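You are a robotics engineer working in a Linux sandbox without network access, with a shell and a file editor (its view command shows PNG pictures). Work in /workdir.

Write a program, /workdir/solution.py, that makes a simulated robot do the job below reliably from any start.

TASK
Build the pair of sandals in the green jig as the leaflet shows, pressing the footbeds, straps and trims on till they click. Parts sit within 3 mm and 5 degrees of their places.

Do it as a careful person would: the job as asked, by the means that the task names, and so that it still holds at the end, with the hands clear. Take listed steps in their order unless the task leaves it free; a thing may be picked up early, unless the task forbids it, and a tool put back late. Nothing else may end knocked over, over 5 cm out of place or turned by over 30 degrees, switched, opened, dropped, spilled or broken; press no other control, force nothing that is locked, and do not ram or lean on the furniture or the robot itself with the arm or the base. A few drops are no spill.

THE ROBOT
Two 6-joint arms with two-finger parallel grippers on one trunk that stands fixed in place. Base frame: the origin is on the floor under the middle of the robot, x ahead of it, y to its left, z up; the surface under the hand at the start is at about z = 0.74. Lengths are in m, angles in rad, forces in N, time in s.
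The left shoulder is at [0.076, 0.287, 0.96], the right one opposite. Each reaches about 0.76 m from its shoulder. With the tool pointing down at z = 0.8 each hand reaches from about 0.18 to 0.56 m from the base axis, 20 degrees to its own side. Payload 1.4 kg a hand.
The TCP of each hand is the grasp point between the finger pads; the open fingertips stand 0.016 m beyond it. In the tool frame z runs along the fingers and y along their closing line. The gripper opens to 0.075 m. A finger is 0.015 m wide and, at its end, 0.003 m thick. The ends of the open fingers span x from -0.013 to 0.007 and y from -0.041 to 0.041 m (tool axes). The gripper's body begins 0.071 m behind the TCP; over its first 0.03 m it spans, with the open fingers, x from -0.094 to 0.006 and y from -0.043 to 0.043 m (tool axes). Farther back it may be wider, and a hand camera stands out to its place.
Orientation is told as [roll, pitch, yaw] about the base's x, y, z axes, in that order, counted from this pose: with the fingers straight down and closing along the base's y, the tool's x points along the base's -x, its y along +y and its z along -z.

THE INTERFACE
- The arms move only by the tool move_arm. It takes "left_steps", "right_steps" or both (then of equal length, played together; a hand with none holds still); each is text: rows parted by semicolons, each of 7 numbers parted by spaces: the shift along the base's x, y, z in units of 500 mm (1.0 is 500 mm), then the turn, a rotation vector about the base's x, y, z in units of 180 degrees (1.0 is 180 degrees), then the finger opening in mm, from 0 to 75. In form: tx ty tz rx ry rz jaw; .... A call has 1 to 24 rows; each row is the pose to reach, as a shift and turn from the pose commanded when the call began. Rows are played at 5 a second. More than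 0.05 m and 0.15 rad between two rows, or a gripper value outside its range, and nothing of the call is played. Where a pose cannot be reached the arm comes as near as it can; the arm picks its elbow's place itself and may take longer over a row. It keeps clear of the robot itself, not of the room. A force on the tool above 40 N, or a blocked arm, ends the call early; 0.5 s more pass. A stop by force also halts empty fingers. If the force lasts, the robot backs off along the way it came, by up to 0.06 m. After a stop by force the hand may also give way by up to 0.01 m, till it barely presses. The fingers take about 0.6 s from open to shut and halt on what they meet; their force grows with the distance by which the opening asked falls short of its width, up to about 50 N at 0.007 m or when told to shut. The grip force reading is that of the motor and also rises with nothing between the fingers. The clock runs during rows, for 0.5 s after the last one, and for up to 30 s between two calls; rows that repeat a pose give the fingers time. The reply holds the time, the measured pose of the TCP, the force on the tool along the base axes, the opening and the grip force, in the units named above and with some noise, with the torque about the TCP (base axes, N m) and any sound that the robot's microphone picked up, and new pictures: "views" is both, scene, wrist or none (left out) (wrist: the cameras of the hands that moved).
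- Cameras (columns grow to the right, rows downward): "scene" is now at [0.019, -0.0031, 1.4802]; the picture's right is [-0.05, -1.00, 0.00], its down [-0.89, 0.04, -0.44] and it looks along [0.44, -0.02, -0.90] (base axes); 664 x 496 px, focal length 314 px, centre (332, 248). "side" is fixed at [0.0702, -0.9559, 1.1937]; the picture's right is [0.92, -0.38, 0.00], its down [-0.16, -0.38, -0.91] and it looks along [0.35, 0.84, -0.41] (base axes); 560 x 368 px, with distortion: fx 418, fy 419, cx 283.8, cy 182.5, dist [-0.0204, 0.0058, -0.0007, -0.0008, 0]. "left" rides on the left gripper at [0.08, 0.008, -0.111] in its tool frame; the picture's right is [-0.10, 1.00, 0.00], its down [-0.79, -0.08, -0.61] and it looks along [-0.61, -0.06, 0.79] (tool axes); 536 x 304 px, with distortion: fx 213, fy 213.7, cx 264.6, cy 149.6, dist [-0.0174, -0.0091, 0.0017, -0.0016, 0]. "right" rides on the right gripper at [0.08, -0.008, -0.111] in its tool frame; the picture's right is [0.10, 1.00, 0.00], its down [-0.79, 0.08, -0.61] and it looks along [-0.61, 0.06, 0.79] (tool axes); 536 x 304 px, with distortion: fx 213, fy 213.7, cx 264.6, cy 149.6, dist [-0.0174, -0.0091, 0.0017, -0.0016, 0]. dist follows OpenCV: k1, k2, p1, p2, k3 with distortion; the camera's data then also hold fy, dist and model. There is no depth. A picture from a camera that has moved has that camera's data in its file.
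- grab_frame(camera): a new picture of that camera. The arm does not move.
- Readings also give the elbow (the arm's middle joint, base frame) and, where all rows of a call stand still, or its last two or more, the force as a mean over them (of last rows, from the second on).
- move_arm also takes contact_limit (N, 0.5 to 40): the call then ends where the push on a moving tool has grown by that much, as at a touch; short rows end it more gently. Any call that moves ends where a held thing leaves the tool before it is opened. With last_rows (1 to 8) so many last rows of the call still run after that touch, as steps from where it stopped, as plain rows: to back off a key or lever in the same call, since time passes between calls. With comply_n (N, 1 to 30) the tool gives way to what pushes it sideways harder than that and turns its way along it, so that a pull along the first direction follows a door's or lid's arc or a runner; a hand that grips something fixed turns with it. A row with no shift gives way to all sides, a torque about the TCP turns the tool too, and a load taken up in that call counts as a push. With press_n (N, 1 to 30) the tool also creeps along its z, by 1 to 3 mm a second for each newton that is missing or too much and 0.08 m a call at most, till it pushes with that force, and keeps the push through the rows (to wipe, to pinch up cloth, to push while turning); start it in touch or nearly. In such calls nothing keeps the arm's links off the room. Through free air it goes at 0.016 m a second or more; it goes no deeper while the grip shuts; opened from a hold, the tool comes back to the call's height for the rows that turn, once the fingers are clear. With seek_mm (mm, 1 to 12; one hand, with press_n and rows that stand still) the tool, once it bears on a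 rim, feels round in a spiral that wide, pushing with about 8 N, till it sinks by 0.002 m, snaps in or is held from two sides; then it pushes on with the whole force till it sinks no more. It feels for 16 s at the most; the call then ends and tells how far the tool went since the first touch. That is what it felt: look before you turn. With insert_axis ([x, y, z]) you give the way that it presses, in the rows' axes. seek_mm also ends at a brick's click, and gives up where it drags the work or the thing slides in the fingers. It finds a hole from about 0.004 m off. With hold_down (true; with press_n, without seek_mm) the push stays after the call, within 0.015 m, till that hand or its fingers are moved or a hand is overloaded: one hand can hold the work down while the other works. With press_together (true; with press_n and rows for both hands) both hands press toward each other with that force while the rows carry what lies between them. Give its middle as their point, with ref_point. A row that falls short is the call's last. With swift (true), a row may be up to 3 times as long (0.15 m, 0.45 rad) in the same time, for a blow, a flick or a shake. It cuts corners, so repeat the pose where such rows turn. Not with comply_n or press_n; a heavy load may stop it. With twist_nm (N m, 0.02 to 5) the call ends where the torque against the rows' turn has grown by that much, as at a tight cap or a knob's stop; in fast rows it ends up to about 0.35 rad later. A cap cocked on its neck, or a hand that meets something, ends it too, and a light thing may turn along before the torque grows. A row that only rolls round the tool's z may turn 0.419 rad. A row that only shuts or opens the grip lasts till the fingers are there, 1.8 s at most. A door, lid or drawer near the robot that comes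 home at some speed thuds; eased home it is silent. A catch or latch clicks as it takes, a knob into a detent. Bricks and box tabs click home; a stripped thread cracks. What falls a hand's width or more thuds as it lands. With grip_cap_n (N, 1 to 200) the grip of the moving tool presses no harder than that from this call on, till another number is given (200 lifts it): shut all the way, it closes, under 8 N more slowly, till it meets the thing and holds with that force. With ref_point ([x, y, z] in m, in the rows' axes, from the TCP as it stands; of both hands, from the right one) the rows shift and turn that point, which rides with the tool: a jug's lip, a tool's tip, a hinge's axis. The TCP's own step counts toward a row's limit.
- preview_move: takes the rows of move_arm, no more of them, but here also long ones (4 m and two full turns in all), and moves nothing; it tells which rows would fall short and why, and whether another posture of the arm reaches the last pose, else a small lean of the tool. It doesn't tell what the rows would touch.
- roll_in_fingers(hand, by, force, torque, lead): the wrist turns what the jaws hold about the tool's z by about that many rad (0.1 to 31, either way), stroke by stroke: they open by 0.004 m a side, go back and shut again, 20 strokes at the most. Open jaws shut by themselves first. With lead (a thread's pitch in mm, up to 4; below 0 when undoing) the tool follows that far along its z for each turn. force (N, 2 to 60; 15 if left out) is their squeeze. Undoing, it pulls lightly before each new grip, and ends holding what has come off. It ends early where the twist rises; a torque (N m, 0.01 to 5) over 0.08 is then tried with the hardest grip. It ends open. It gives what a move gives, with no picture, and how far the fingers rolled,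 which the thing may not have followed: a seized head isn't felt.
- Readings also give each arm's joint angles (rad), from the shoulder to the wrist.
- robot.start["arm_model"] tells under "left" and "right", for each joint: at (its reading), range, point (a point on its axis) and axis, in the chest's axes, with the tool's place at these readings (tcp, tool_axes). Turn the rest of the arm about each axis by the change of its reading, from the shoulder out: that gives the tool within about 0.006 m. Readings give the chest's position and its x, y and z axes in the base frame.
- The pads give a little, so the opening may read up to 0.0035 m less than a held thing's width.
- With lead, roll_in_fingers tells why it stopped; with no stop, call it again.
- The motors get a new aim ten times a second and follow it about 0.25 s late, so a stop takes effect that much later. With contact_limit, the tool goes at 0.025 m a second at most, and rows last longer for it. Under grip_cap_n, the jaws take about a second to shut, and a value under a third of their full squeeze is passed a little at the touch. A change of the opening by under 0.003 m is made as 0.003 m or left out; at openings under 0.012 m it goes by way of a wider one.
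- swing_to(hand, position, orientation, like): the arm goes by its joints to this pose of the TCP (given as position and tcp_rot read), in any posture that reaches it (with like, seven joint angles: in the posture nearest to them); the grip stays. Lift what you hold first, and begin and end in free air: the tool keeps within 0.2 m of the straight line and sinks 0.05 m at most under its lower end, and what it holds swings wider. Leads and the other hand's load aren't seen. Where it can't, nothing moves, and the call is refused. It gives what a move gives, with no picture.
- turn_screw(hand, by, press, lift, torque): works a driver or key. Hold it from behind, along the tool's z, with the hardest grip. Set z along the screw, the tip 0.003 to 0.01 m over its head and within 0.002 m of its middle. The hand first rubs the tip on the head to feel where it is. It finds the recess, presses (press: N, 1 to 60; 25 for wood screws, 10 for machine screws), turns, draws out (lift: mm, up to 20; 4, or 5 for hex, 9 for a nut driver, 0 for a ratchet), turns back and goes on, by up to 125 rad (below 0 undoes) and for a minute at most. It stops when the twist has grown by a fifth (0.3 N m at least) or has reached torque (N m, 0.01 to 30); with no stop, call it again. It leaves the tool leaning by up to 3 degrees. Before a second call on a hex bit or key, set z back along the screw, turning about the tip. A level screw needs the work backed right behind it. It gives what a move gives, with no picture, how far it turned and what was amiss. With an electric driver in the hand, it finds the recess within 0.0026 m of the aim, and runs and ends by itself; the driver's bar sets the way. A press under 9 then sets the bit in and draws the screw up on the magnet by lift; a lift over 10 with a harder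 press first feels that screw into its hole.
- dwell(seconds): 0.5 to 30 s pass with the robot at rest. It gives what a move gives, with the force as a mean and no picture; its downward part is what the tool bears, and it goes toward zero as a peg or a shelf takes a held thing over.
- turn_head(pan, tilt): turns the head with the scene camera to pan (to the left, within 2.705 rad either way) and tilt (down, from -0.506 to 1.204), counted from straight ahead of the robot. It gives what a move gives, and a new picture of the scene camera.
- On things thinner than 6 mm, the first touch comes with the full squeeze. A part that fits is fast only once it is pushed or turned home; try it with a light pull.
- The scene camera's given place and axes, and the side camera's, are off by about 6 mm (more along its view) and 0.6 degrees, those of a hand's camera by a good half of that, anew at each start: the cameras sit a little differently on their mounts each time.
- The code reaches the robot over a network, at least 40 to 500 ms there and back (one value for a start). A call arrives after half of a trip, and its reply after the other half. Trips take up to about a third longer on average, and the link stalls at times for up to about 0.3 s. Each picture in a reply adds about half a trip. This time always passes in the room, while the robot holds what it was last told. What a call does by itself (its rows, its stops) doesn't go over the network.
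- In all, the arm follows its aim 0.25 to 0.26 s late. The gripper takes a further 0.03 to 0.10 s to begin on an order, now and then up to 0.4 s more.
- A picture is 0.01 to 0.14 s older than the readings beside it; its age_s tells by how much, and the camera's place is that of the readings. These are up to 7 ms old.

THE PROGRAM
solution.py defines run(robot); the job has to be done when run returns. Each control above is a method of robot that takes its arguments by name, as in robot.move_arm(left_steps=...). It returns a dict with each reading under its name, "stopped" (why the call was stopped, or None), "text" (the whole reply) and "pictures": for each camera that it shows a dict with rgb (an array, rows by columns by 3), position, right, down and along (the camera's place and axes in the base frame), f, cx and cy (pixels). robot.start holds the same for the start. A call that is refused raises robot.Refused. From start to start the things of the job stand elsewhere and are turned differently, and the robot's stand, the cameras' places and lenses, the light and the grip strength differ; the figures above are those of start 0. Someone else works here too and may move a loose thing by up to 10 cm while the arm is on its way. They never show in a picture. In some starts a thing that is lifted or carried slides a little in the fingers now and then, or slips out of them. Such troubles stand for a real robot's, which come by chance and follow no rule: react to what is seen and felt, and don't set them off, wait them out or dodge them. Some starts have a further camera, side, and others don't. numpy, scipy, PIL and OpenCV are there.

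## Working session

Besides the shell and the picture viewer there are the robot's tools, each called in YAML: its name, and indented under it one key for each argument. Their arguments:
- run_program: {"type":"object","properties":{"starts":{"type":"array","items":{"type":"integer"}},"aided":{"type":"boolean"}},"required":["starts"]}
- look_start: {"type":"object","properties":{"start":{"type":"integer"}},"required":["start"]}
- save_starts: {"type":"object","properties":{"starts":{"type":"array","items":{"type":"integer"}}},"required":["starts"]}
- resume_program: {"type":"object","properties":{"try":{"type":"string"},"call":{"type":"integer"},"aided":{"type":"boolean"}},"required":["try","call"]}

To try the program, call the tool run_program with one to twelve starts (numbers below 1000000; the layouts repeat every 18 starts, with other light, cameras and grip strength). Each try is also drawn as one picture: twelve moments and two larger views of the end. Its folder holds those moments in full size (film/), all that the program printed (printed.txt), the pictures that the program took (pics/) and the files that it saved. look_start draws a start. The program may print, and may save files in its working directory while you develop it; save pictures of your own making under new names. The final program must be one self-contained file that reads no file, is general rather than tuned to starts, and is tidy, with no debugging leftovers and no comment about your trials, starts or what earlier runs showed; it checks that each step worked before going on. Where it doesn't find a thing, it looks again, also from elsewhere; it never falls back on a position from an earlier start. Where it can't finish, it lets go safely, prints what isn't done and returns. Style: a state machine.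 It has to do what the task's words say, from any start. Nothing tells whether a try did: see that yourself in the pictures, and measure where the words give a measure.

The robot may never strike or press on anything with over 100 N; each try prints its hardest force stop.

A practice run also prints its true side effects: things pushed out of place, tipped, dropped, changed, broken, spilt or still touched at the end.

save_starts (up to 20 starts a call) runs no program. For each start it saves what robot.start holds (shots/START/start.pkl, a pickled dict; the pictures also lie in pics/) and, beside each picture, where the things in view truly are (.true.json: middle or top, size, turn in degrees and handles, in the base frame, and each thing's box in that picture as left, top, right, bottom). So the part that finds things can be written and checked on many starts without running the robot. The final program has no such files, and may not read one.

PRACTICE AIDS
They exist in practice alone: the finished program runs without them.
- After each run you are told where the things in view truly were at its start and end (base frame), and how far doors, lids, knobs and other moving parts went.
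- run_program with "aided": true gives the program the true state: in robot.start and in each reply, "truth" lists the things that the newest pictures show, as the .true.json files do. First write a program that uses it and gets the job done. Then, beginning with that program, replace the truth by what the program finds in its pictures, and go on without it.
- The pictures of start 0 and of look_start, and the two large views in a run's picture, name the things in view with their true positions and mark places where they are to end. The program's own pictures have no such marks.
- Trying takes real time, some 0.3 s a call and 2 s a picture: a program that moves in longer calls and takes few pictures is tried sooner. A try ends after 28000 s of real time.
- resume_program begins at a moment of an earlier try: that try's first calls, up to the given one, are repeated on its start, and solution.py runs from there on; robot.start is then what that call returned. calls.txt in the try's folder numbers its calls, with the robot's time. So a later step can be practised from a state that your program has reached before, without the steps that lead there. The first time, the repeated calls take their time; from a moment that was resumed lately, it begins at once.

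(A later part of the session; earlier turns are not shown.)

```bash
cd /workdir && cat src/a_geometry.py src/b_kinematics.py src/d_parts.py
```

```text
import copy
import functools
import itertools
from dataclasses import dataclass
from typing import NamedTuple

import cv2
import numpy as np
from scipy import fft, ndimage
from scipy.spatial import cKDTree
from scipy.spatial.transform import Rotation

cv2.setNumThreads(1)

MM = 0.001
DEG = np.pi / 180
TABLE = 0.74
SIDES = (1, -1)
NAMES = {1: "left", -1: "right"}
SAME = np.eye(4)


class Trouble(Exception):
    """A step did not go as it should."""


# ---------------------------------------------------------------- rigid motions

def pose(rotation=np.eye(3), position=(0, 0, 0)):
    matrix = np.eye(4)
    matrix[:3, :3] = rotation
    matrix[:3, 3] = position
    return matrix


def shift(x=0.0, y=0.0, z=0.0):
    return pose(position=(x, y, z))


def turn(x=0.0, y=0.0, z=0.0):
    """The turn about a rotation vector, as a pose."""
    return pose(cv2.Rodrigues(np.array([x, y, z], float))[0])


def invert(matrix):
    return pose(matrix[:3, :3].T, -matrix[:3, :3].T @ matrix[:3, 3])


def apply(matrix, points):
    return np.asarray(points) @ matrix[:3, :3].T + matrix[:3, 3]


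def from_vector(vector):
    return shift(*vector[:3]) @ turn(*vector[3:])


def to_vector(matrix):
    return np.r_[matrix[:3, 3], Rotation.from_matrix(matrix[:3, :3]).as_rotvec()]


def offset(start, end):
    """Shift and rotation vector from one pose to another, in the base axes."""
    return np.r_[end[:3, 3] - start[:3, 3], to_vector(end @ invert(start))[3:]]


def displaced(start, vector):
    """The pose shifted, and turned about its own origin, in the base axes."""
    return pose(turn(*vector[3:])[:3, :3] @ start[:3, :3], start[:3, 3] + vector[:3])


def heading(matrix):
    return np.arctan2(matrix[1, 0], matrix[0, 0])


def norm(vectors):
    return np.linalg.norm(vectors, axis=-1)


def spread(shifts, turns):
    """Uncertainty of a pose along and about its own axes, in mm and degrees."""
    return np.diag(np.r_[np.broadcast_to(shifts, 3) * MM, np.broadcast_to(turns, 3) * DEG])


def upright_spread(placement, shifts, turns):
    """The same, told along and about the base's axes."""
    return reframe(pose(placement[:3, :3].T)) @ spread(shifts, turns)


def reframe(matrix):
    """Maps small motions told in the frame `matrix` to the frame that `matrix` is told in."""
    rotation, position = matrix[:3, :3], matrix[:3, 3]
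    return np.block([[rotation, np.cross(position, rotation.T).T], [np.zeros((3, 3)), rotation]])


# ---------------------------------------------------------------- the arm's geometry

LINKS = np.array([(0.06, 0.3, 0.96), (0.02, 0, 0), (0, 0, 0.264), (0.245, 0, 0.06), (0.074, 0, 0), (0, 0, 0)])
JOINT_AXES = np.eye(3)[[2, 1, 1, 1, 2, 0]]
FLANGE = pose([[0, 0, 1], [0, 1, 0], [-1, 0, 0]], (0.1663, 0, -0.044))
LOWEST = np.array([-2.58, -1.536, -1.536, -1.536, -1.35, -2.059])
HIGHEST = np.array([2.58, 2.059, 1.483, 1.536, 1.35, 2.059])
STRAIGHT_ELBOW = np.arctan2(0.06, 0.245) - np.pi / 2
MASSES = np.array([1.47, 0.98, 0.47, 0.4, 0.7])
STIFFNESS = np.array([80, 80, 80, 10, 10, 10])
DOWNWARD = turn(y=np.pi)


def chain(side, joints):
    """The tool's pose, the joints' places and their axes; `joints` may hold many postures."""
    joints = np.asarray(joints)
    frame = np.broadcast_to(np.eye(4), (*joints.shape[:-1], 4, 4))
    places, axes = [], []
    for link, axis, angle in zip(LINKS * (1, side, 1), JOINT_AXES, np.moveaxis(joints, -1, 0)):
        cross = np.pad(np.cross(np.eye(3), axis), (0, 1))
        sine, cosine = np.sin(angle)[..., None, None], np.cos(angle)[..., None, None]
        frame = frame @ (shift(*link) + sine * cross + (1 - cosine) * (cross @ cross))
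        places.append(frame[..., :3, 3])
        axes.append(frame[..., :3, :3] @ axis)
    return frame @ FLANGE, np.stack(places, -2), np.stack(axes, -2)


def solve(side, tool):
    """The joint angles for one or many poses of the tool; out of reach, the elbow is straight."""
    frame = tool @ invert(FLANGE)
    x, y, z = np.moveaxis(frame[..., :3, 3] - LINKS[0] * (1, side, 1), -1, 0)
    azimuth = np.arctan2(y, x)
    cosine, sine = np.cos(azimuth)[..., None], np.sin(azimuth)[..., None]
    outward = cosine * frame[..., 0, :3] + sine * frame[..., 1, :3]
    sideways = cosine * frame[..., 1, :3] - sine * frame[..., 0, :3]
    pitch = np.arctan2(-frame[..., 2, 0], outward[..., 0])
    reach = np.hypot(x, y) - LINKS[1, 0] - LINKS[4, 0] * np.cos(pitch)
    rise = z + LINKS[4, 0] * np.sin(pitch)
    upper, lower = norm(LINKS[2:4])
    bend = np.arccos(np.clip((reach ** 2 + rise ** 2 - upper ** 2 - lower ** 2) / (2 * upper * lower), -1, 1))
    shoulder = np.arctan2(reach, rise) - np.arctan2(lower * np.sin(bend), upper + lower * np.cos(bend))
    elbow = bend + STRAIGHT_ELBOW
    return np.stack([azimuth, shoulder, elbow, pitch - shoulder - elbow, np.arcsin(np.clip(sideways[..., 0], -1, 1)),
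                     np.arctan2(-sideways[..., 2], sideways[..., 1])], -1)


def leeway(joints):
    """How far a posture is from the joints' limits and from a straight elbow, in rad."""
    limits = np.minimum(joints - LOWEST, HIGHEST - joints).min(-1)
    return np.minimum(limits, (joints[..., 2] - STRAIGHT_ELBOW - 0.4) / 2)


def screws(side, joints):
    """Shift of the base origin and turn that each joint gives the hand, as columns."""
    _, places, axes = chain(side, joints)
    return np.c_[np.cross(places, axes), axes].T


def torques(side, joints, point, force):
    """What a force at a point does about each joint."""
    return np.r_[force, np.cross(point, force)] @ screws(side, joints)


def weight_torques(side, joints):
    tool, places, axes = chain(side, joints)
    centres = np.vstack([(places[1:5] + places[2:]) / 2, apply(tool, (-0.035, 0, -0.1))])
    moments = np.cross(centres[None] - places[:, None], (0, 0, -9.81)) * MASSES[:, None]
    return np.triu(np.einsum("jkc,jc->jk", moments, axes), -1).sum(1)


# ---------------------------------------------------------------- the parts, in mm
# A part's frame: x toward the toe, y to the left, z up from its underside, as it sits in the sandal.

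COLOURS = {
    "jig": ((0.55, 0.72, 0.90), (0.25, 0.30, 0.33)),
    "line": ((1.02, 1.20, 1.55), (1.02, 1.20, 1.55)),
    "brass": ((0.90, 0.85, 0.55), (0.62, 0.52, 0.27)),
    "steel": ((0.80, 0.92, 1.25), (0.45, 0.45, 0.50)),
    "outsole": ((0.34, 0.38, 0.47), (0.18, 0.17, 0.15)),
    "cork": ((0.94, 0.86, 0.75), (0.53, 0.44, 0.32)),
    "footbed": ((0.99, 0.96, 0.94), (0.60, 0.52, 0.43)),
    "hole": ((0.22, 0.17, 0.12), (0.22, 0.17, 0.12)),
    "toe": ((0.74, 0.35, 0.47), (0.53, 0.27, 0.25)),
    "instep": ((1.10, 1.17, 1.35), (0.67, 0.64, 0.59)),
    "ankle": ((0.38, 0.48, 0.80), (0.25, 0.28, 0.38)),
    "petal": ((0.98, 1.12, 1.42), (0.62, 0.62, 0.70)),
    "gripper": ((0.36, 0.40, 0.52), (0.27, 0.27, 0.31)),
}
# What a metal shows, by how steeply the mirrored line of sight rises: bench, bench, walls, ceiling, lamp.
MIRROR_RISES = (-0.6, 0, 0.5, 0.7, 0.97)
MIRRORS = {"steel": ((0.55, 0.52, 0.48), (0.55, 0.56, 0.60), (0.58, 0.65, 0.82), (0.85, 1.0, 1.35), (1.25, 1.5, 2.15)),
           "brass": ((0.55, 0.47, 0.28), (0.62, 0.55, 0.32), (0.75, 0.68, 0.40), (0.80, 0.74, 0.45), (1.05, 1.05, 0.75))}

SOLE = np.array([(118.4, -0.3), (113.1, 13.8), (101.2, 26.6), (80.2, 37.4), (51.9, 42.9), (23.5, 40.1), (-11.6, 32.8),
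                 (-47.0, 30.0), (-79.6, 29.1), (-100.9, 23.5), (-112.4, 14.6), (-117.7, -0.3), (-112.5, -14.8),
                 (-100.7, -24.2), (-79.7, -28.7), (-47.1, -25.0), (-11.4, -24.0), (23.4, -35.8), (51.9, -42.4),
                 (80.6, -41.4), (101.3, -34.1), (113.2, -20.1)])

SOLE_HEIGHTS = {"outsole": 9, "cork": 20, "footbed": 10.8}
PEGS = ((49.8, -0.3), (-84.4, -0.3))
PINS = ((122.8, -0.2), (84.9, 40.3), (84.9, -45.2), (-79.8, 34.5), (-79.8, -34), (-122.4, -0.3))
SANDAL_SPACING = 58.1
PLATE = 8


class Strap(NamedTuple):
    """Where along the sandal it stands, its width, and the middle line of one leg."""
    station: float
    band: float
    tab: float
    wide: float
    shoulder: float
    crown: float


STRAPS = {"toe": Strap(72, 24.1, 30.2, 31, 17.1, 36.2), "instep": Strap(25.9, 26.1, 26.8, 30.4, 25.4, 52.5),
          "ankle": Strap(-51.6, 22.1, 19.7, 30, 34.3, 70.1)}
TAB, WALL, POST = 7.8, 2.6, 4.5
TRIMS = {"flower": "toe", "buckle": "instep", "dome": "ankle"}
KINDS = (*SOLE_HEIGHTS, *STRAPS, *TRIMS)
SYMMETRY = dict(zip(KINDS, (1, 1, 1, 2, 2, 2, 6, 2, 24)))

# Cross sections of a finger: tool z, then inner and outer y beyond the opening, then x of its back and front.
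FINGER = np.array([(15.8, 0.15, 2.85, -4.9, 5.7), (2.7, 0.1, 5.15, -16.8, 5.75), (-11.5, 1.05, 7.4, -30.2, 6.05),
                   (-47.2, 2.75, 22.2, -60.2, 6.2), (-62, 4.2, 22, -62, 6.2)])


def sole_shape(kind, side):
    height = SOLE_HEIGHTS[kind]
    pieces = [prism(SOLE * (1, side), 0, height, kind)]
    if kind == "outsole":
        pieces += [turned_solid([(3.95, height), (3.95, 33.8), (2.85, 35)], (x, side * y), kind, 8) for x, y in PEGS]
    elif kind == "cork":
        pieces += [mark(circle(4.75, (x, side * y)), height, "hole") for x, y in PEGS]
    else:
        for strap, leg in itertools.product(STRAPS.values(), SIDES):
            slot = rectangle(-0.6 - strap.band / 2, 0.6 + strap.band / 2, -2.1, 2.1)
            pieces.append(mark(slot + (strap.station, leg * strap.tab), height, "hole"))
    return Shape(pieces)


def strap_shape(kind):
    _, band, tab, wide, shoulder, crown = STRAPS[kind]
    angles = np.linspace(0, np.pi / 2, 6)
    arch = np.c_[7.6 + (wide - 7.6) * np.cos(angles), shoulder + (crown - shoulder) * np.sin(angles)]
    half = np.vstack([[(tab, 0), (tab, 2), (tab, TAB)], arch])
    line = np.vstack([half, half[::-1] * (-1, 1)])
    taper = np.r_[0.4, np.ones(len(line) - 2), 0.4]
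    outer, inner = border(line, taper * WALL / 2), border(line, -taper * WALL / 2)
    rings = [[(-x, *a), (x, *a), (x, *b), (-x, *b)] for x, a, b in zip(band / 2 - 1 + taper, outer, inner)]
    top = crown + WALL / 2
    return Shape([loft(rings, kind), prism(circle(2.35, corners=8), top, top + POST, "brass")])


def egg(radii, distance, height, angle, material):
    """An ellipsoid at some distance from the z axis."""
    axes = turn(z=angle)[:2, :2]
    return loft([level((circle(1.03 * np.cos(rise), corners=10) * radii[:2] + (distance, 0)) @ axes.T,
                       height + 1.03 * radii[2] * np.sin(rise)) for rise in np.radians([-70, -35, 0, 35, 70])], material)


def trim_shape(kind):
    if kind == "flower":
        petals = [egg((5.5, 4.7, 3.55), 8.5, 5.5, angle, "petal") for angle in np.radians(range(30, 360, 60))]
        return Shape([*petals, prism(circle(7), 0, 5.5, "brass"), egg((3.9, 3.9, 2.2), 0, 7.8, 0, "brass")])
    if kind == "buckle":
        corners = np.array([(1, 1), (-1, 1), (-1, -1), (1, -1)]) * (8.1, 9.8)
        path = np.vstack([circle(4.4, corner)[(3 * k + np.arange(4)) % 12] for k, corner in enumerate(corners)])
        rings = [level(border(path, 2 * np.sin(angle), True), 6.3 - 2 * np.cos(angle)) for angle in np.linspace(0, 2 * np.pi, 9)]
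        return Shape([loft(rings, "brass", False), prism(circle(6.9), 0, 5.1, "brass"),
                      prism(rectangle(-12.5, 12.5, -2.9, 2.9), 5.1, 8.5, "brass")], "brass")
    angles = np.radians([0, 15, 30, 45, 60, 72, 84])
    profile = [(7.6, 0), (7.6, 6.2), *np.c_[7.9 * np.cos(angles), 6.3 + 5.9 * np.sin(angles)]]
    return Shape([turned_solid(profile, (0, 0), "steel", 16)], "steel")


@functools.cache
def shape_of(kind, side):
    return sole_shape(kind, side) if kind in SOLE_HEIGHTS else strap_shape(kind) if kind in STRAPS else trim_shape(kind)


def jig_shape():
    pieces = [prism(rectangle(-134.3, 134.3, -124.2, 124.2), -6.7, 0, "jig")]
    for side in SIDES:
        outline = SOLE + (-0.2, SANDAL_SPACING)
        pieces += [mark(border(outline, 0.5, True) * (1, side), 0.7, "line"),
                   mark(border(outline, -0.4, True) * (1, side), 0.75, "jig")]
        pieces += [turned_solid([(3.7, 0), (3.7, 5.5), (2.65, 7)], (x, (y + SANDAL_SPACING) * side), "brass", 10) for x, y in PINS]
        pieces += [mark(circle(2.8, (122.6 * end, 112.3 * side), 8), 1, "line") for end in SIDES]
    return Shape(pieces)


JIG = jig_shape()
FINGERS = {leg: Shape([loft([level(rectangle(back, front, leg * inner, leg * outer), z)
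                             for z, inner, outer, back, front in FINGER], "gripper")]) for leg in SIDES}


def fingers(tool, opening):
    return [(FINGERS[leg], tool @ shift(y=leg * opening / 2)) for leg in SIDES]


def seat(kind):
    """Where a part belongs, in the frame of its sandal's outsole."""
    if kind in TRIMS:
        return seat(TRIMS[kind]) @ shift(z=(STRAPS[TRIMS[kind]].crown + WALL / 2) * MM)
    if kind in STRAPS:
        return seat("footbed") @ shift(STRAPS[kind].station * MM, 0, (SOLE_HEIGHTS["footbed"] - TAB) * MM)
    return shift(z=sum(SOLE_HEIGHTS[layer] for layer in KINDS[:KINDS.index(kind)]) * MM)


def symmetries(kind):
    return np.array([turn(z=angle) for angle in np.arange(SYMMETRY[kind]) * 2 * np.pi / SYMMETRY[kind]])


def misfit(kind, due, actual):
    """Shift and turn from one pose of a part to the nearest pose that looks like another."""
    return min((to_vector(invert(due) @ actual @ symmetry) for symmetry in symmetries(kind)),
               key=lambda vector: norm(vector[3:]))
```

```bash
cd /workdir && cat src/e_vision.py x/tap.py
```

```text
# ---------------------------------------------------------------- fitting shapes to pictures

STEP = 0.5
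TEMPLATE = np.arange(-3.25, 3.3, STEP)
CHANNELS = np.array([[1, 1, 1], [6, -6, 0], [0, 6, -6]]) / 3


class Picture:
    """One camera picture with its lens, its pose and the gripper parts that stand before it."""

    def __init__(self, data):
        self.rgb = np.asarray(data["rgb"], np.float32)
        self.size = np.array(self.rgb.shape[1::-1])
        self.focal = np.array([data["f"], data.get("fy", data["f"])], float)
        self.centre = np.array([data["cx"], data["cy"]], float)
        self.lens = np.array(data.get("dist", np.zeros(5)), float)
        axes = np.c_[data["right"], data["down"], data["along"]]
        self.pose = pose(Rotation.from_matrix(axes).as_matrix(), data["position"])
        self.blocked = np.zeros(self.rgb.shape[:2], np.uint8)

    def pixels(self, local):
        """Pixels of points told in the camera's frame."""
        x, y = np.moveaxis(np.clip(local[..., :2] / np.maximum(local[..., 2:], 1e-3), -1.7, 1.7), -1, 0)
        k1, k2, p1, p2, _ = self.lens
        r = np.minimum(x * x + y * y, 2.8)
        gain = 1 + k1 * r + k2 * r * r
        return np.stack([x * gain + 2 * p1 * x * y + p2 * (r + 2 * x * x),
                         y * gain + p1 * (r + 2 * y * y) + 2 * p2 * x * y], -1) * self.focal + self.centre

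    def project(self, points):
        return self.pixels(apply(invert(self.pose), points))

    def shows(self, points, margin=4):
        local = apply(invert(self.pose), points)
        return self.sees(self.pixels(local), margin) & (local[..., 2] > 0.03)

    def sees(self, pixels, margin=2):
        inside = ((pixels >= margin) & (pixels <= self.size - 1 - margin)).all(-1)
        u, v = np.moveaxis(np.clip(np.rint(pixels), 0, self.size - 1).astype(int), -1, 0)
        return inside & (self.blocked[v, u] == 0)

    def block(self, points, margin):
        """Leaves out what lies behind the convex hull of these points."""
        local = apply(invert(self.pose), points)
        if (local[:, 2] > 0.02).sum() > 2:
            hull = cv2.convexHull(np.rint(self.pixels(local[local[:, 2] > 0.02])).astype(np.int32))
            cv2.fillConvexPoly(self.blocked, hull, 1)
            cv2.polylines(self.blocked, [hull], True, 1, 2 * margin + 1)

    def without(self, bodies):
        """A copy in which these bodies are left out."""
        other = copy.copy(self)
        other.blocked = self.blocked.copy()
        for shape, placement in bodies:
            other.block(apply(placement, shape.points), 3)
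        return other

    def grain(self, point):
        """The size of a pixel at a point."""
        return apply(invert(self.pose), point)[..., 2] / self.focal[0]

    def sample(self, pixels):
        grid = pixels.reshape(len(pixels), -1, 2).astype(np.float32)
        values = cv2.remap(self.rgb, grid, None, cv2.INTER_LINEAR, borderMode=cv2.BORDER_REPLICATE)
        return values.reshape(*pixels.shape[:-1], 3)


def cast(camera, bodies, rays):
    """Inverse depth and expected colour along rays (x, y, 1) of a camera; the bench lies behind all."""
    corners, colours = [], []
    for shape, placement in bodies:
        corners.append(apply(invert(camera) @ placement, shape.points)[shape.faces])
        colours.append(shape.shades(placement, camera[:3, 3]))
    corners, colours = np.vstack(corners), np.vstack(colours)
    volume = np.linalg.det(corners)
    keep = (volume < -1e-14) & (corners[..., 2].max(1) > 0.01)
    corners, colours, volume = corners[keep], colours[keep], volume[keep]
    flat = corners[..., :2] / np.maximum(corners[..., 2:], 1e-4)
    low, high = flat.min(1), flat.max(1)
    weights = np.cross(np.roll(corners, -1, 1), np.roll(corners, -2, 1)) / volume[:, None, None]
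    nearness, seen = np.zeros(len(rays)), np.ones((len(rays), 3))
    cells = np.floor(rays[:, :2] / 0.15) @ (1000, 1)
    for cell in np.unique(cells):
        chosen = np.flatnonzero(cells == cell)
        bundle = rays[chosen]
        near = np.flatnonzero(((high >= bundle[:, :2].min(0)) & (low <= bundle[:, :2].max(0))).all(1))
        if len(near):
            a, b, c = (bundle @ weights[near, k].T for k in range(3))
            hits = np.where((a >= 0) & (b >= 0) & (c >= 0), a + b + c, 0)
            nearness[chosen] = hits.max(1)
            seen[chosen] = np.where(nearness[chosen, None] > 0, colours[near[hits.argmax(1)]], 1)
    return nearness, seen


class Contour:
    """Points on the visible edges of bodies, and how well the picture shows each edge beside its point.

    Where the light is unknown, as in a hand's shadow, any change of colour counts as an edge.
    """

    def __init__(self, picture, bodies, others=(), count=350, shaded=False):
        self.picture, self.shaded = picture, shaded
        ends, index = self.edges(bodies)
        spans = norm(np.diff(picture.pixels(ends), axis=1)[:, 0])
        total = np.r_[0, np.cumsum(spans)]
        pitch = max(1.5, total[-1] / count)
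        marks = np.arange(pitch / 2, total[-1], pitch)
        edge = np.searchsorted(total, marks) - 1
        share = (marks - total[edge]) / spans[edge]
        direction = ends[edge, 1] - ends[edge, 0]
        local = ends[edge, 0] + direction * share[:, None]
        pixels = picture.pixels(local)
        tangent = picture.pixels(local + direction * 0.01) - pixels
        tangent /= np.maximum(norm(tangent), 1e-9)[:, None]
        self.local, self.pixels, self.normal = local, pixels, tangent[:, ::-1] * (1, -1)
        self.source = np.c_[index[edge], share]
        self.pitch = pitch
        self.keep(picture.sees(pixels, 4) & (local[:, 2] > 0.03) & (norm(tangent) > 0.5))
        if len(self.local):
            self.expect([*bodies, *others])

    def edges(self, bodies):
        ends, index = [], []
        for number, (shape, placement) in enumerate(bodies):
            relative = invert(self.picture.pose) @ placement
            local = apply(relative, shape.points)
            facing = ((shape.normals @ relative[:3, :3].T) * local[shape.faces[:, 0]]).sum(1) < 0
            first, second = facing[shape.edge_faces].T
            drawn = (first != second) | (shape.sharp & first)
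            drawn &= local[shape.edges, 2].max(1) > 0.03
            ends.append(local[shape.edges[drawn]])
            index.append(np.c_[np.full(drawn.sum(), number), shape.edges[drawn]])
        return np.vstack(ends), np.vstack(index)

    def keep(self, chosen):
        for name in ("local", "pixels", "normal", "source"):
            setattr(self, name, getattr(self, name)[chosen])

    def expect(self, bodies):
        """Drops hidden points, and keeps the change of colour that is due across each of the others."""
        rays = self.local / self.local[:, 2:]
        nearness, _ = cast(self.picture.pose, bodies, rays)
        shown = nearness < 1 / (self.local[:, 2] - 1 * MM)
        self.keep(shown)
        self.worth = np.ones(shown.sum())
        if self.shaded:
            return
        across = np.c_[self.normal / self.picture.focal, np.zeros(shown.sum())]
        fans = rays[shown, None] + across[:, None] * TEMPLATE[:, None]
        colours = cast(self.picture.pose, bodies, fans.reshape(-1, 3))[1].reshape(fans.shape)
        slope = ndimage.gaussian_filter1d(colours, 1.0 / STEP, axis=1, order=1, mode="nearest")
        slope /= colours.mean(1, keepdims=True) + 0.05
        weights = slope @ CHANNELS.T @ CHANNELS * np.exp(-TEMPLATE ** 2 / 10)[:, None]
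        power = (weights * slope).sum((1, 2))
        strong = power > 0.003
        self.keep(strong)
        self.template = weights[strong] / power[strong, None, None]
        self.worth = power[strong] / (power[strong] + 0.015)

    def search(self, reach):
        """Rates each place across the edges, and finds the edge-like ones to a part of a pixel."""
        half = int(reach / STEP)
        self.places = np.arange(-half, half + 1) * STEP
        wide = np.arange(-half, half + len(TEMPLATE)) * STEP + TEMPLATE[0]
        line = self.pixels[:, None] + self.normal[:, None] * wide[:, None]
        tangent = self.normal[:, None, ::-1] * (1, -1)
        colours = sum(self.picture.sample(line + tangent * k) for k in (-1.2, 0, 1.2)) / 3
        slope = ndimage.gaussian_filter1d(colours, 0.5 / STEP, axis=1, order=1, mode="nearest")
        slope, light, clear = (np.lib.stride_tricks.sliding_window_view(values, len(TEMPLATE), axis=1)
                               for values in (slope, colours + 10, self.picture.sees(line)))
        light = light.mean(-1)
        if self.shaded:
            response = 6 * slope @ np.exp(-TEMPLATE ** 2 / 0.3)
            before, match, after = (norm(np.roll(response, k, 1) / light @ CHANNELS.T) for k in (1, 0, -1))
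        else:
            response = np.einsum("ntcs,nsc->ntc", slope, self.template)
            before, match, after = ((np.roll(response, k, 1) / light).sum(-1) for k in (1, 0, -1))
        self.open = clear[..., 3:-3].all(-1)
        peak = (match > before) & (match >= after) & (match > 0.2) & self.open
        peak[:, [0, -1]] = False
        self.found = self.places + STEP * np.clip((after - before) / (4 * match - 2 * before - 2 * after + 1e-9), -1, 1)
        self.rating = np.where(peak, np.clip(match / 0.6, 0, 1) * np.clip(3 / np.maximum(match, 1), self.shaded, 1), 0)

    def motion(self, frame):
        """How far each point moves across its edge for small motions of the frame, in pixels."""
        relative = invert(self.picture.pose) @ frame
        arms = apply(invert(relative), self.local)
        slope = np.stack([((self.picture.pixels(self.local + axis * 1e-5) - self.pixels) * self.normal).sum(1)
                          for axis in relative[:3, :3].T], 1) / 1e-5
        return np.c_[slope, np.cross(arms, slope)]


@dataclass
class Estimate:
    """A pose, its uncertainty about its own axes, and the share of its edges that the picture bears out."""
    pose: np.ndarray
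    doubt: np.ndarray
    support: float = 0.0
    length: float = 0.0


def settle(slopes, found, rating, worth, start, pull, widths):
    """Robust least squares from `start`: each point goes to the best edge near where it is due."""
    state, rows = start, np.arange(len(slopes))
    for width in widths:
        misses = found - (slopes @ state)[:, None]
        closeness = rating / (1 + (misses / width) ** 2) ** 2
        best = closeness.argmax(1)
        weights = worth * closeness[rows, best] / max(width, 0.6) ** 2
        information = slopes.T @ (slopes * weights[:, None]) + np.eye(len(state))
        state = np.linalg.solve(information, slopes.T @ (weights * found[rows, best]) + pull)
    agreement = (rating * np.exp(-(found - (slopes @ state)[:, None]) ** 2 / 1.3)).max(1)
    return state, information, agreement


def fit(pictures, bodies, frame, doubt, others=(), rounds=3, count=350, shaded=False):
    """The pose of a frame that carries `bodies`, from its edges in pictures and a prior guess."""
    state = np.zeros(doubt.shape[1])
    information = np.eye(len(state))
    result = Estimate(frame, doubt)
    for attempt in range(rounds):
        placed = [(shape, result.pose @ placement) for shape, placement in bodies]
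        contours = [Contour(picture, placed, others, count, shaded) for picture in pictures]
        contours = [contour for contour in contours if len(contour.local) > 5]
        if not contours:
            return Estimate(frame, doubt)
        slopes = np.vstack([contour.motion(result.pose) for contour in contours]) @ doubt
        reach = np.clip(2.5 * np.percentile(norm(slopes), 90) + 2, 4, 30) if attempt == 0 else 4
        for contour in contours:
            contour.search(reach)
        found, rating, worth, clear = (np.concatenate([getattr(contour, name) for contour in contours])
                                       for name in ("found", "rating", "worth", "open"))
        pitch = np.concatenate([np.full(len(contour.local), contour.pitch) for contour in contours])
        worth = worth * np.minimum(pitch, 5) / 5
        starts = best_guesses(slopes, rating, worth, reach) if reach > 4 else [np.zeros(len(state))]
        widths = (2, 1.5, 1, 1, 0.6, 0.6) if attempt == 0 else (1.2, 0.8, 0.6, 0.5, 0.5)
        trials = [settle(slopes, found, rating, worth, start, -state, widths) for start in starts]
        step, information, agreement = max(
            trials, key=lambda trial: trial[2] @ worth - 0.25 * np.sum((state + trial[0]) ** 2))
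        state = state + step
        judged = clear[:, clear.shape[1] // 2] * worth
        result = Estimate(frame @ from_vector(doubt @ state), doubt,
                          agreement @ judged / max(judged.sum(), 1e-9), judged.sum() * 5)
    result.doubt = doubt @ np.linalg.cholesky(np.linalg.inv(information))
    return result


def best_guesses(slopes, rating, worth, reach):
    """Starting points spread over the prior, chosen by how many edges they meet."""
    strengths, directions = np.linalg.svd(slopes / np.sqrt(len(slopes)), full_matrices=False)[1:]
    loose = directions[strengths > 0.7]
    guesses = np.random.default_rng(0).normal(size=(min(3000, 12 ** len(loose) + 20), len(loose))) * 1.2 @ loose
    guesses[0] = 0
    width = np.clip(reach / 8, 1.0, 3.0)
    soft = np.minimum(ndimage.gaussian_filter1d(rating, width / STEP, axis=1) * 2.5 * width / STEP, 1)
    soft = np.pad(soft - soft.mean(1, keepdims=True), ((0, 0), (1, 1)))
    columns = np.clip(np.rint(guesses @ slopes.T / STEP).astype(int) + soft.shape[1] // 2, 0, soft.shape[1] - 1)
    scores = soft[np.arange(len(slopes)), columns] @ worth - 0.25 * (guesses ** 2).sum(1)
    chosen = [guesses[0]]
    for guess in guesses[np.argsort(-scores)[:60]]:
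        if len(chosen) < 7 and all(np.std(slopes @ (guess - other)) > 1.5 for other in chosen):
            chosen.append(guess)
    return chosen


def hunt(picture, bodies, frame, doubt, enough, others=(), tries=40, shaded=False):
    """Fits from guesses all over a wide prior, till one of them is borne out."""
    guesses = np.random.default_rng(1).normal(size=(tries, doubt.shape[1]))
    guesses[0] = 0
    best = Estimate(frame, doubt)
    for guess in guesses:
        found = fit([picture], bodies, frame @ from_vector(doubt @ guess), doubt * 0.6, others, shaded=shaded)
        if found.support * found.length > best.support * best.length:
            best = found
        if best.support > enough:
            break
    return fit([picture], bodies, best.pose, doubt * 0.6, others, shaded=shaded) if best.support else best

# ---- development wrapper: logs every call, traces states, can replay a log
import pickle,time,os,traceback
np.set_printoptions(precision=1,suppress=True,linewidth=200)
class Tap:
    def __init__(s,robot,folder=None,upto=None):
        s.r=robot;s.Refused=getattr(robot,'Refused',ZeroDivisionError);s.folder=folder
        s.old=pickle.load(open(folder+'/log.pkl','rb'))[:None if upto is None else upto+1] if folder else []
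        s.log=[];s.start=s.keep('start',{},s.load(0) if folder else robot.start);s.clock=0
    def load(s,k):
        o=dict(s.old[k]['o'])
        o['pictures']={c:dict(p,rgb=cv2.imdecode(p['rgb'],1)) for c,p in o.get('pictures',{}).items()}
        return o
    def keep(s,n,a,o):
        q=dict(o);q['pictures']={c:dict(p,rgb=cv2.imencode('.png',np.asarray(p['rgb']))[1]) for c,p in (o.get('pictures') or {}).items()}
        s.log.append(dict(n=n,a=a,o=q));s.clock=o.get('clock',getattr(s,'clock',0));return o
    def __getattr__(s,n):
        def f(**a):
            k=len(s.log)
            if k<len(s.old):
                if s.old[k]['n']!=n: raise SystemExit('replay diverges at %d: %s, was %s'%(k,n,s.old[k]['n']))
                return s.keep(n,a,s.load(k))
            if s.r is None: raise SystemExit('log ends')
            return s.keep(n,a,getattr(s.r,n)(**a))
        return f
    def save(s): pickle.dump(s.log,open('log.pkl','wb'))
STATES='survey calibrate search choose approach take inspect rest hand_over align insert press release verify recover finish push drag'.split()
def trace(job,tap,out):
    def say(*a): print('%4d %4.0fs'%(len(tap.log)-1,tap.clock),*a,file=out,flush=True)
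    job.say=say
    def wrap(name,f):
        def g():
            t=time.process_time()
            try: return f()
            except Trouble as e: say('!!',name,e);raise
            finally:
                x=''
                if name in('survey','calibrate','search') and job.place: x='missing '+' '.join(k for k,s in job.place.missing())
                if name=='choose' and job.pick: x=('EARLY ' if job.early else '')+'%s side %d arm %d at %s tilt %.0f'%(job.part.kind,job.side,job.arm.side,job.part.centre*1000,np.degrees(np.arccos(np.clip(-(job.part.pose@job.pick.grasp.tool)[2,2],-1,1))))
                if name=='inspect' and job.hold and job.step: x='%s w=%.1f'%(job.step.action,job.hold.arm.opening*1000)
                if name=='verify': x='%s'%(misfit(job.part.kind,job.goal,job.part.pose)*1000)
                if name in('insert','press','push'): x='snaps %d'%(job.rig.snaps-job.snaps)
                say(name,x,'cpu %.0f'%(time.process_time()-t))
        return g
    for name in STATES:
        if hasattr(job,name): setattr(job,name,wrap(name,getattr(job,name)))
    def spy(obj,name,fmt):
        f=getattr(obj,name)
        def g(*a,**k):
            r=f(*a,**k);say('   ',name,fmt(r,*a));return r
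        setattr(obj,name,g)
    spy(job,'measure',lambda r:r*1000)
    spy(job.rig,'bear_down',lambda r,arm,T,F,*a:'%s snaps %d %s f %s'%(F,job.snapped,offset(T,arm.tool)*1000,arm.force))
    spy(job,'lower',lambda r,arm,T:offset(T,arm.tool)*1000)
    global fit
    plain=fit
    def seen(pictures,bodies,frame,doubt,*a,**k):
        r=plain(pictures,bodies,frame,doubt,*a,**k);import sys;who=sys._getframe(1).f_code.co_name
        if who=='hunt': who='' if sys._getframe(1).f_lineno<hunt.__code__.co_firstlineno+10 else sys._getframe(2).f_code.co_name
        if who not in('','examine'):
            say('    fit',who,'%.2f %d'%(r.support,r.length),to_vector(invert(frame)@r.pose)*1000)
            if HOOK: HOOK(len(tap.log)-1,who,pictures[0],bodies,r,a[0] if a else ())
        return r
    fit=seen
HOOK=None;REPLAY=(None,None);STOP=None
def run(robot):
    tap=Tap(robot,*REPLAY);job=Assembly(tap);trace(job,tap,open('trace.txt','w'))
    if STOP:
        choose=job.choose;job.choose=lambda:job.finish if STOP(job) else choose()
    try: job.run()
    finally: tap.save()
```

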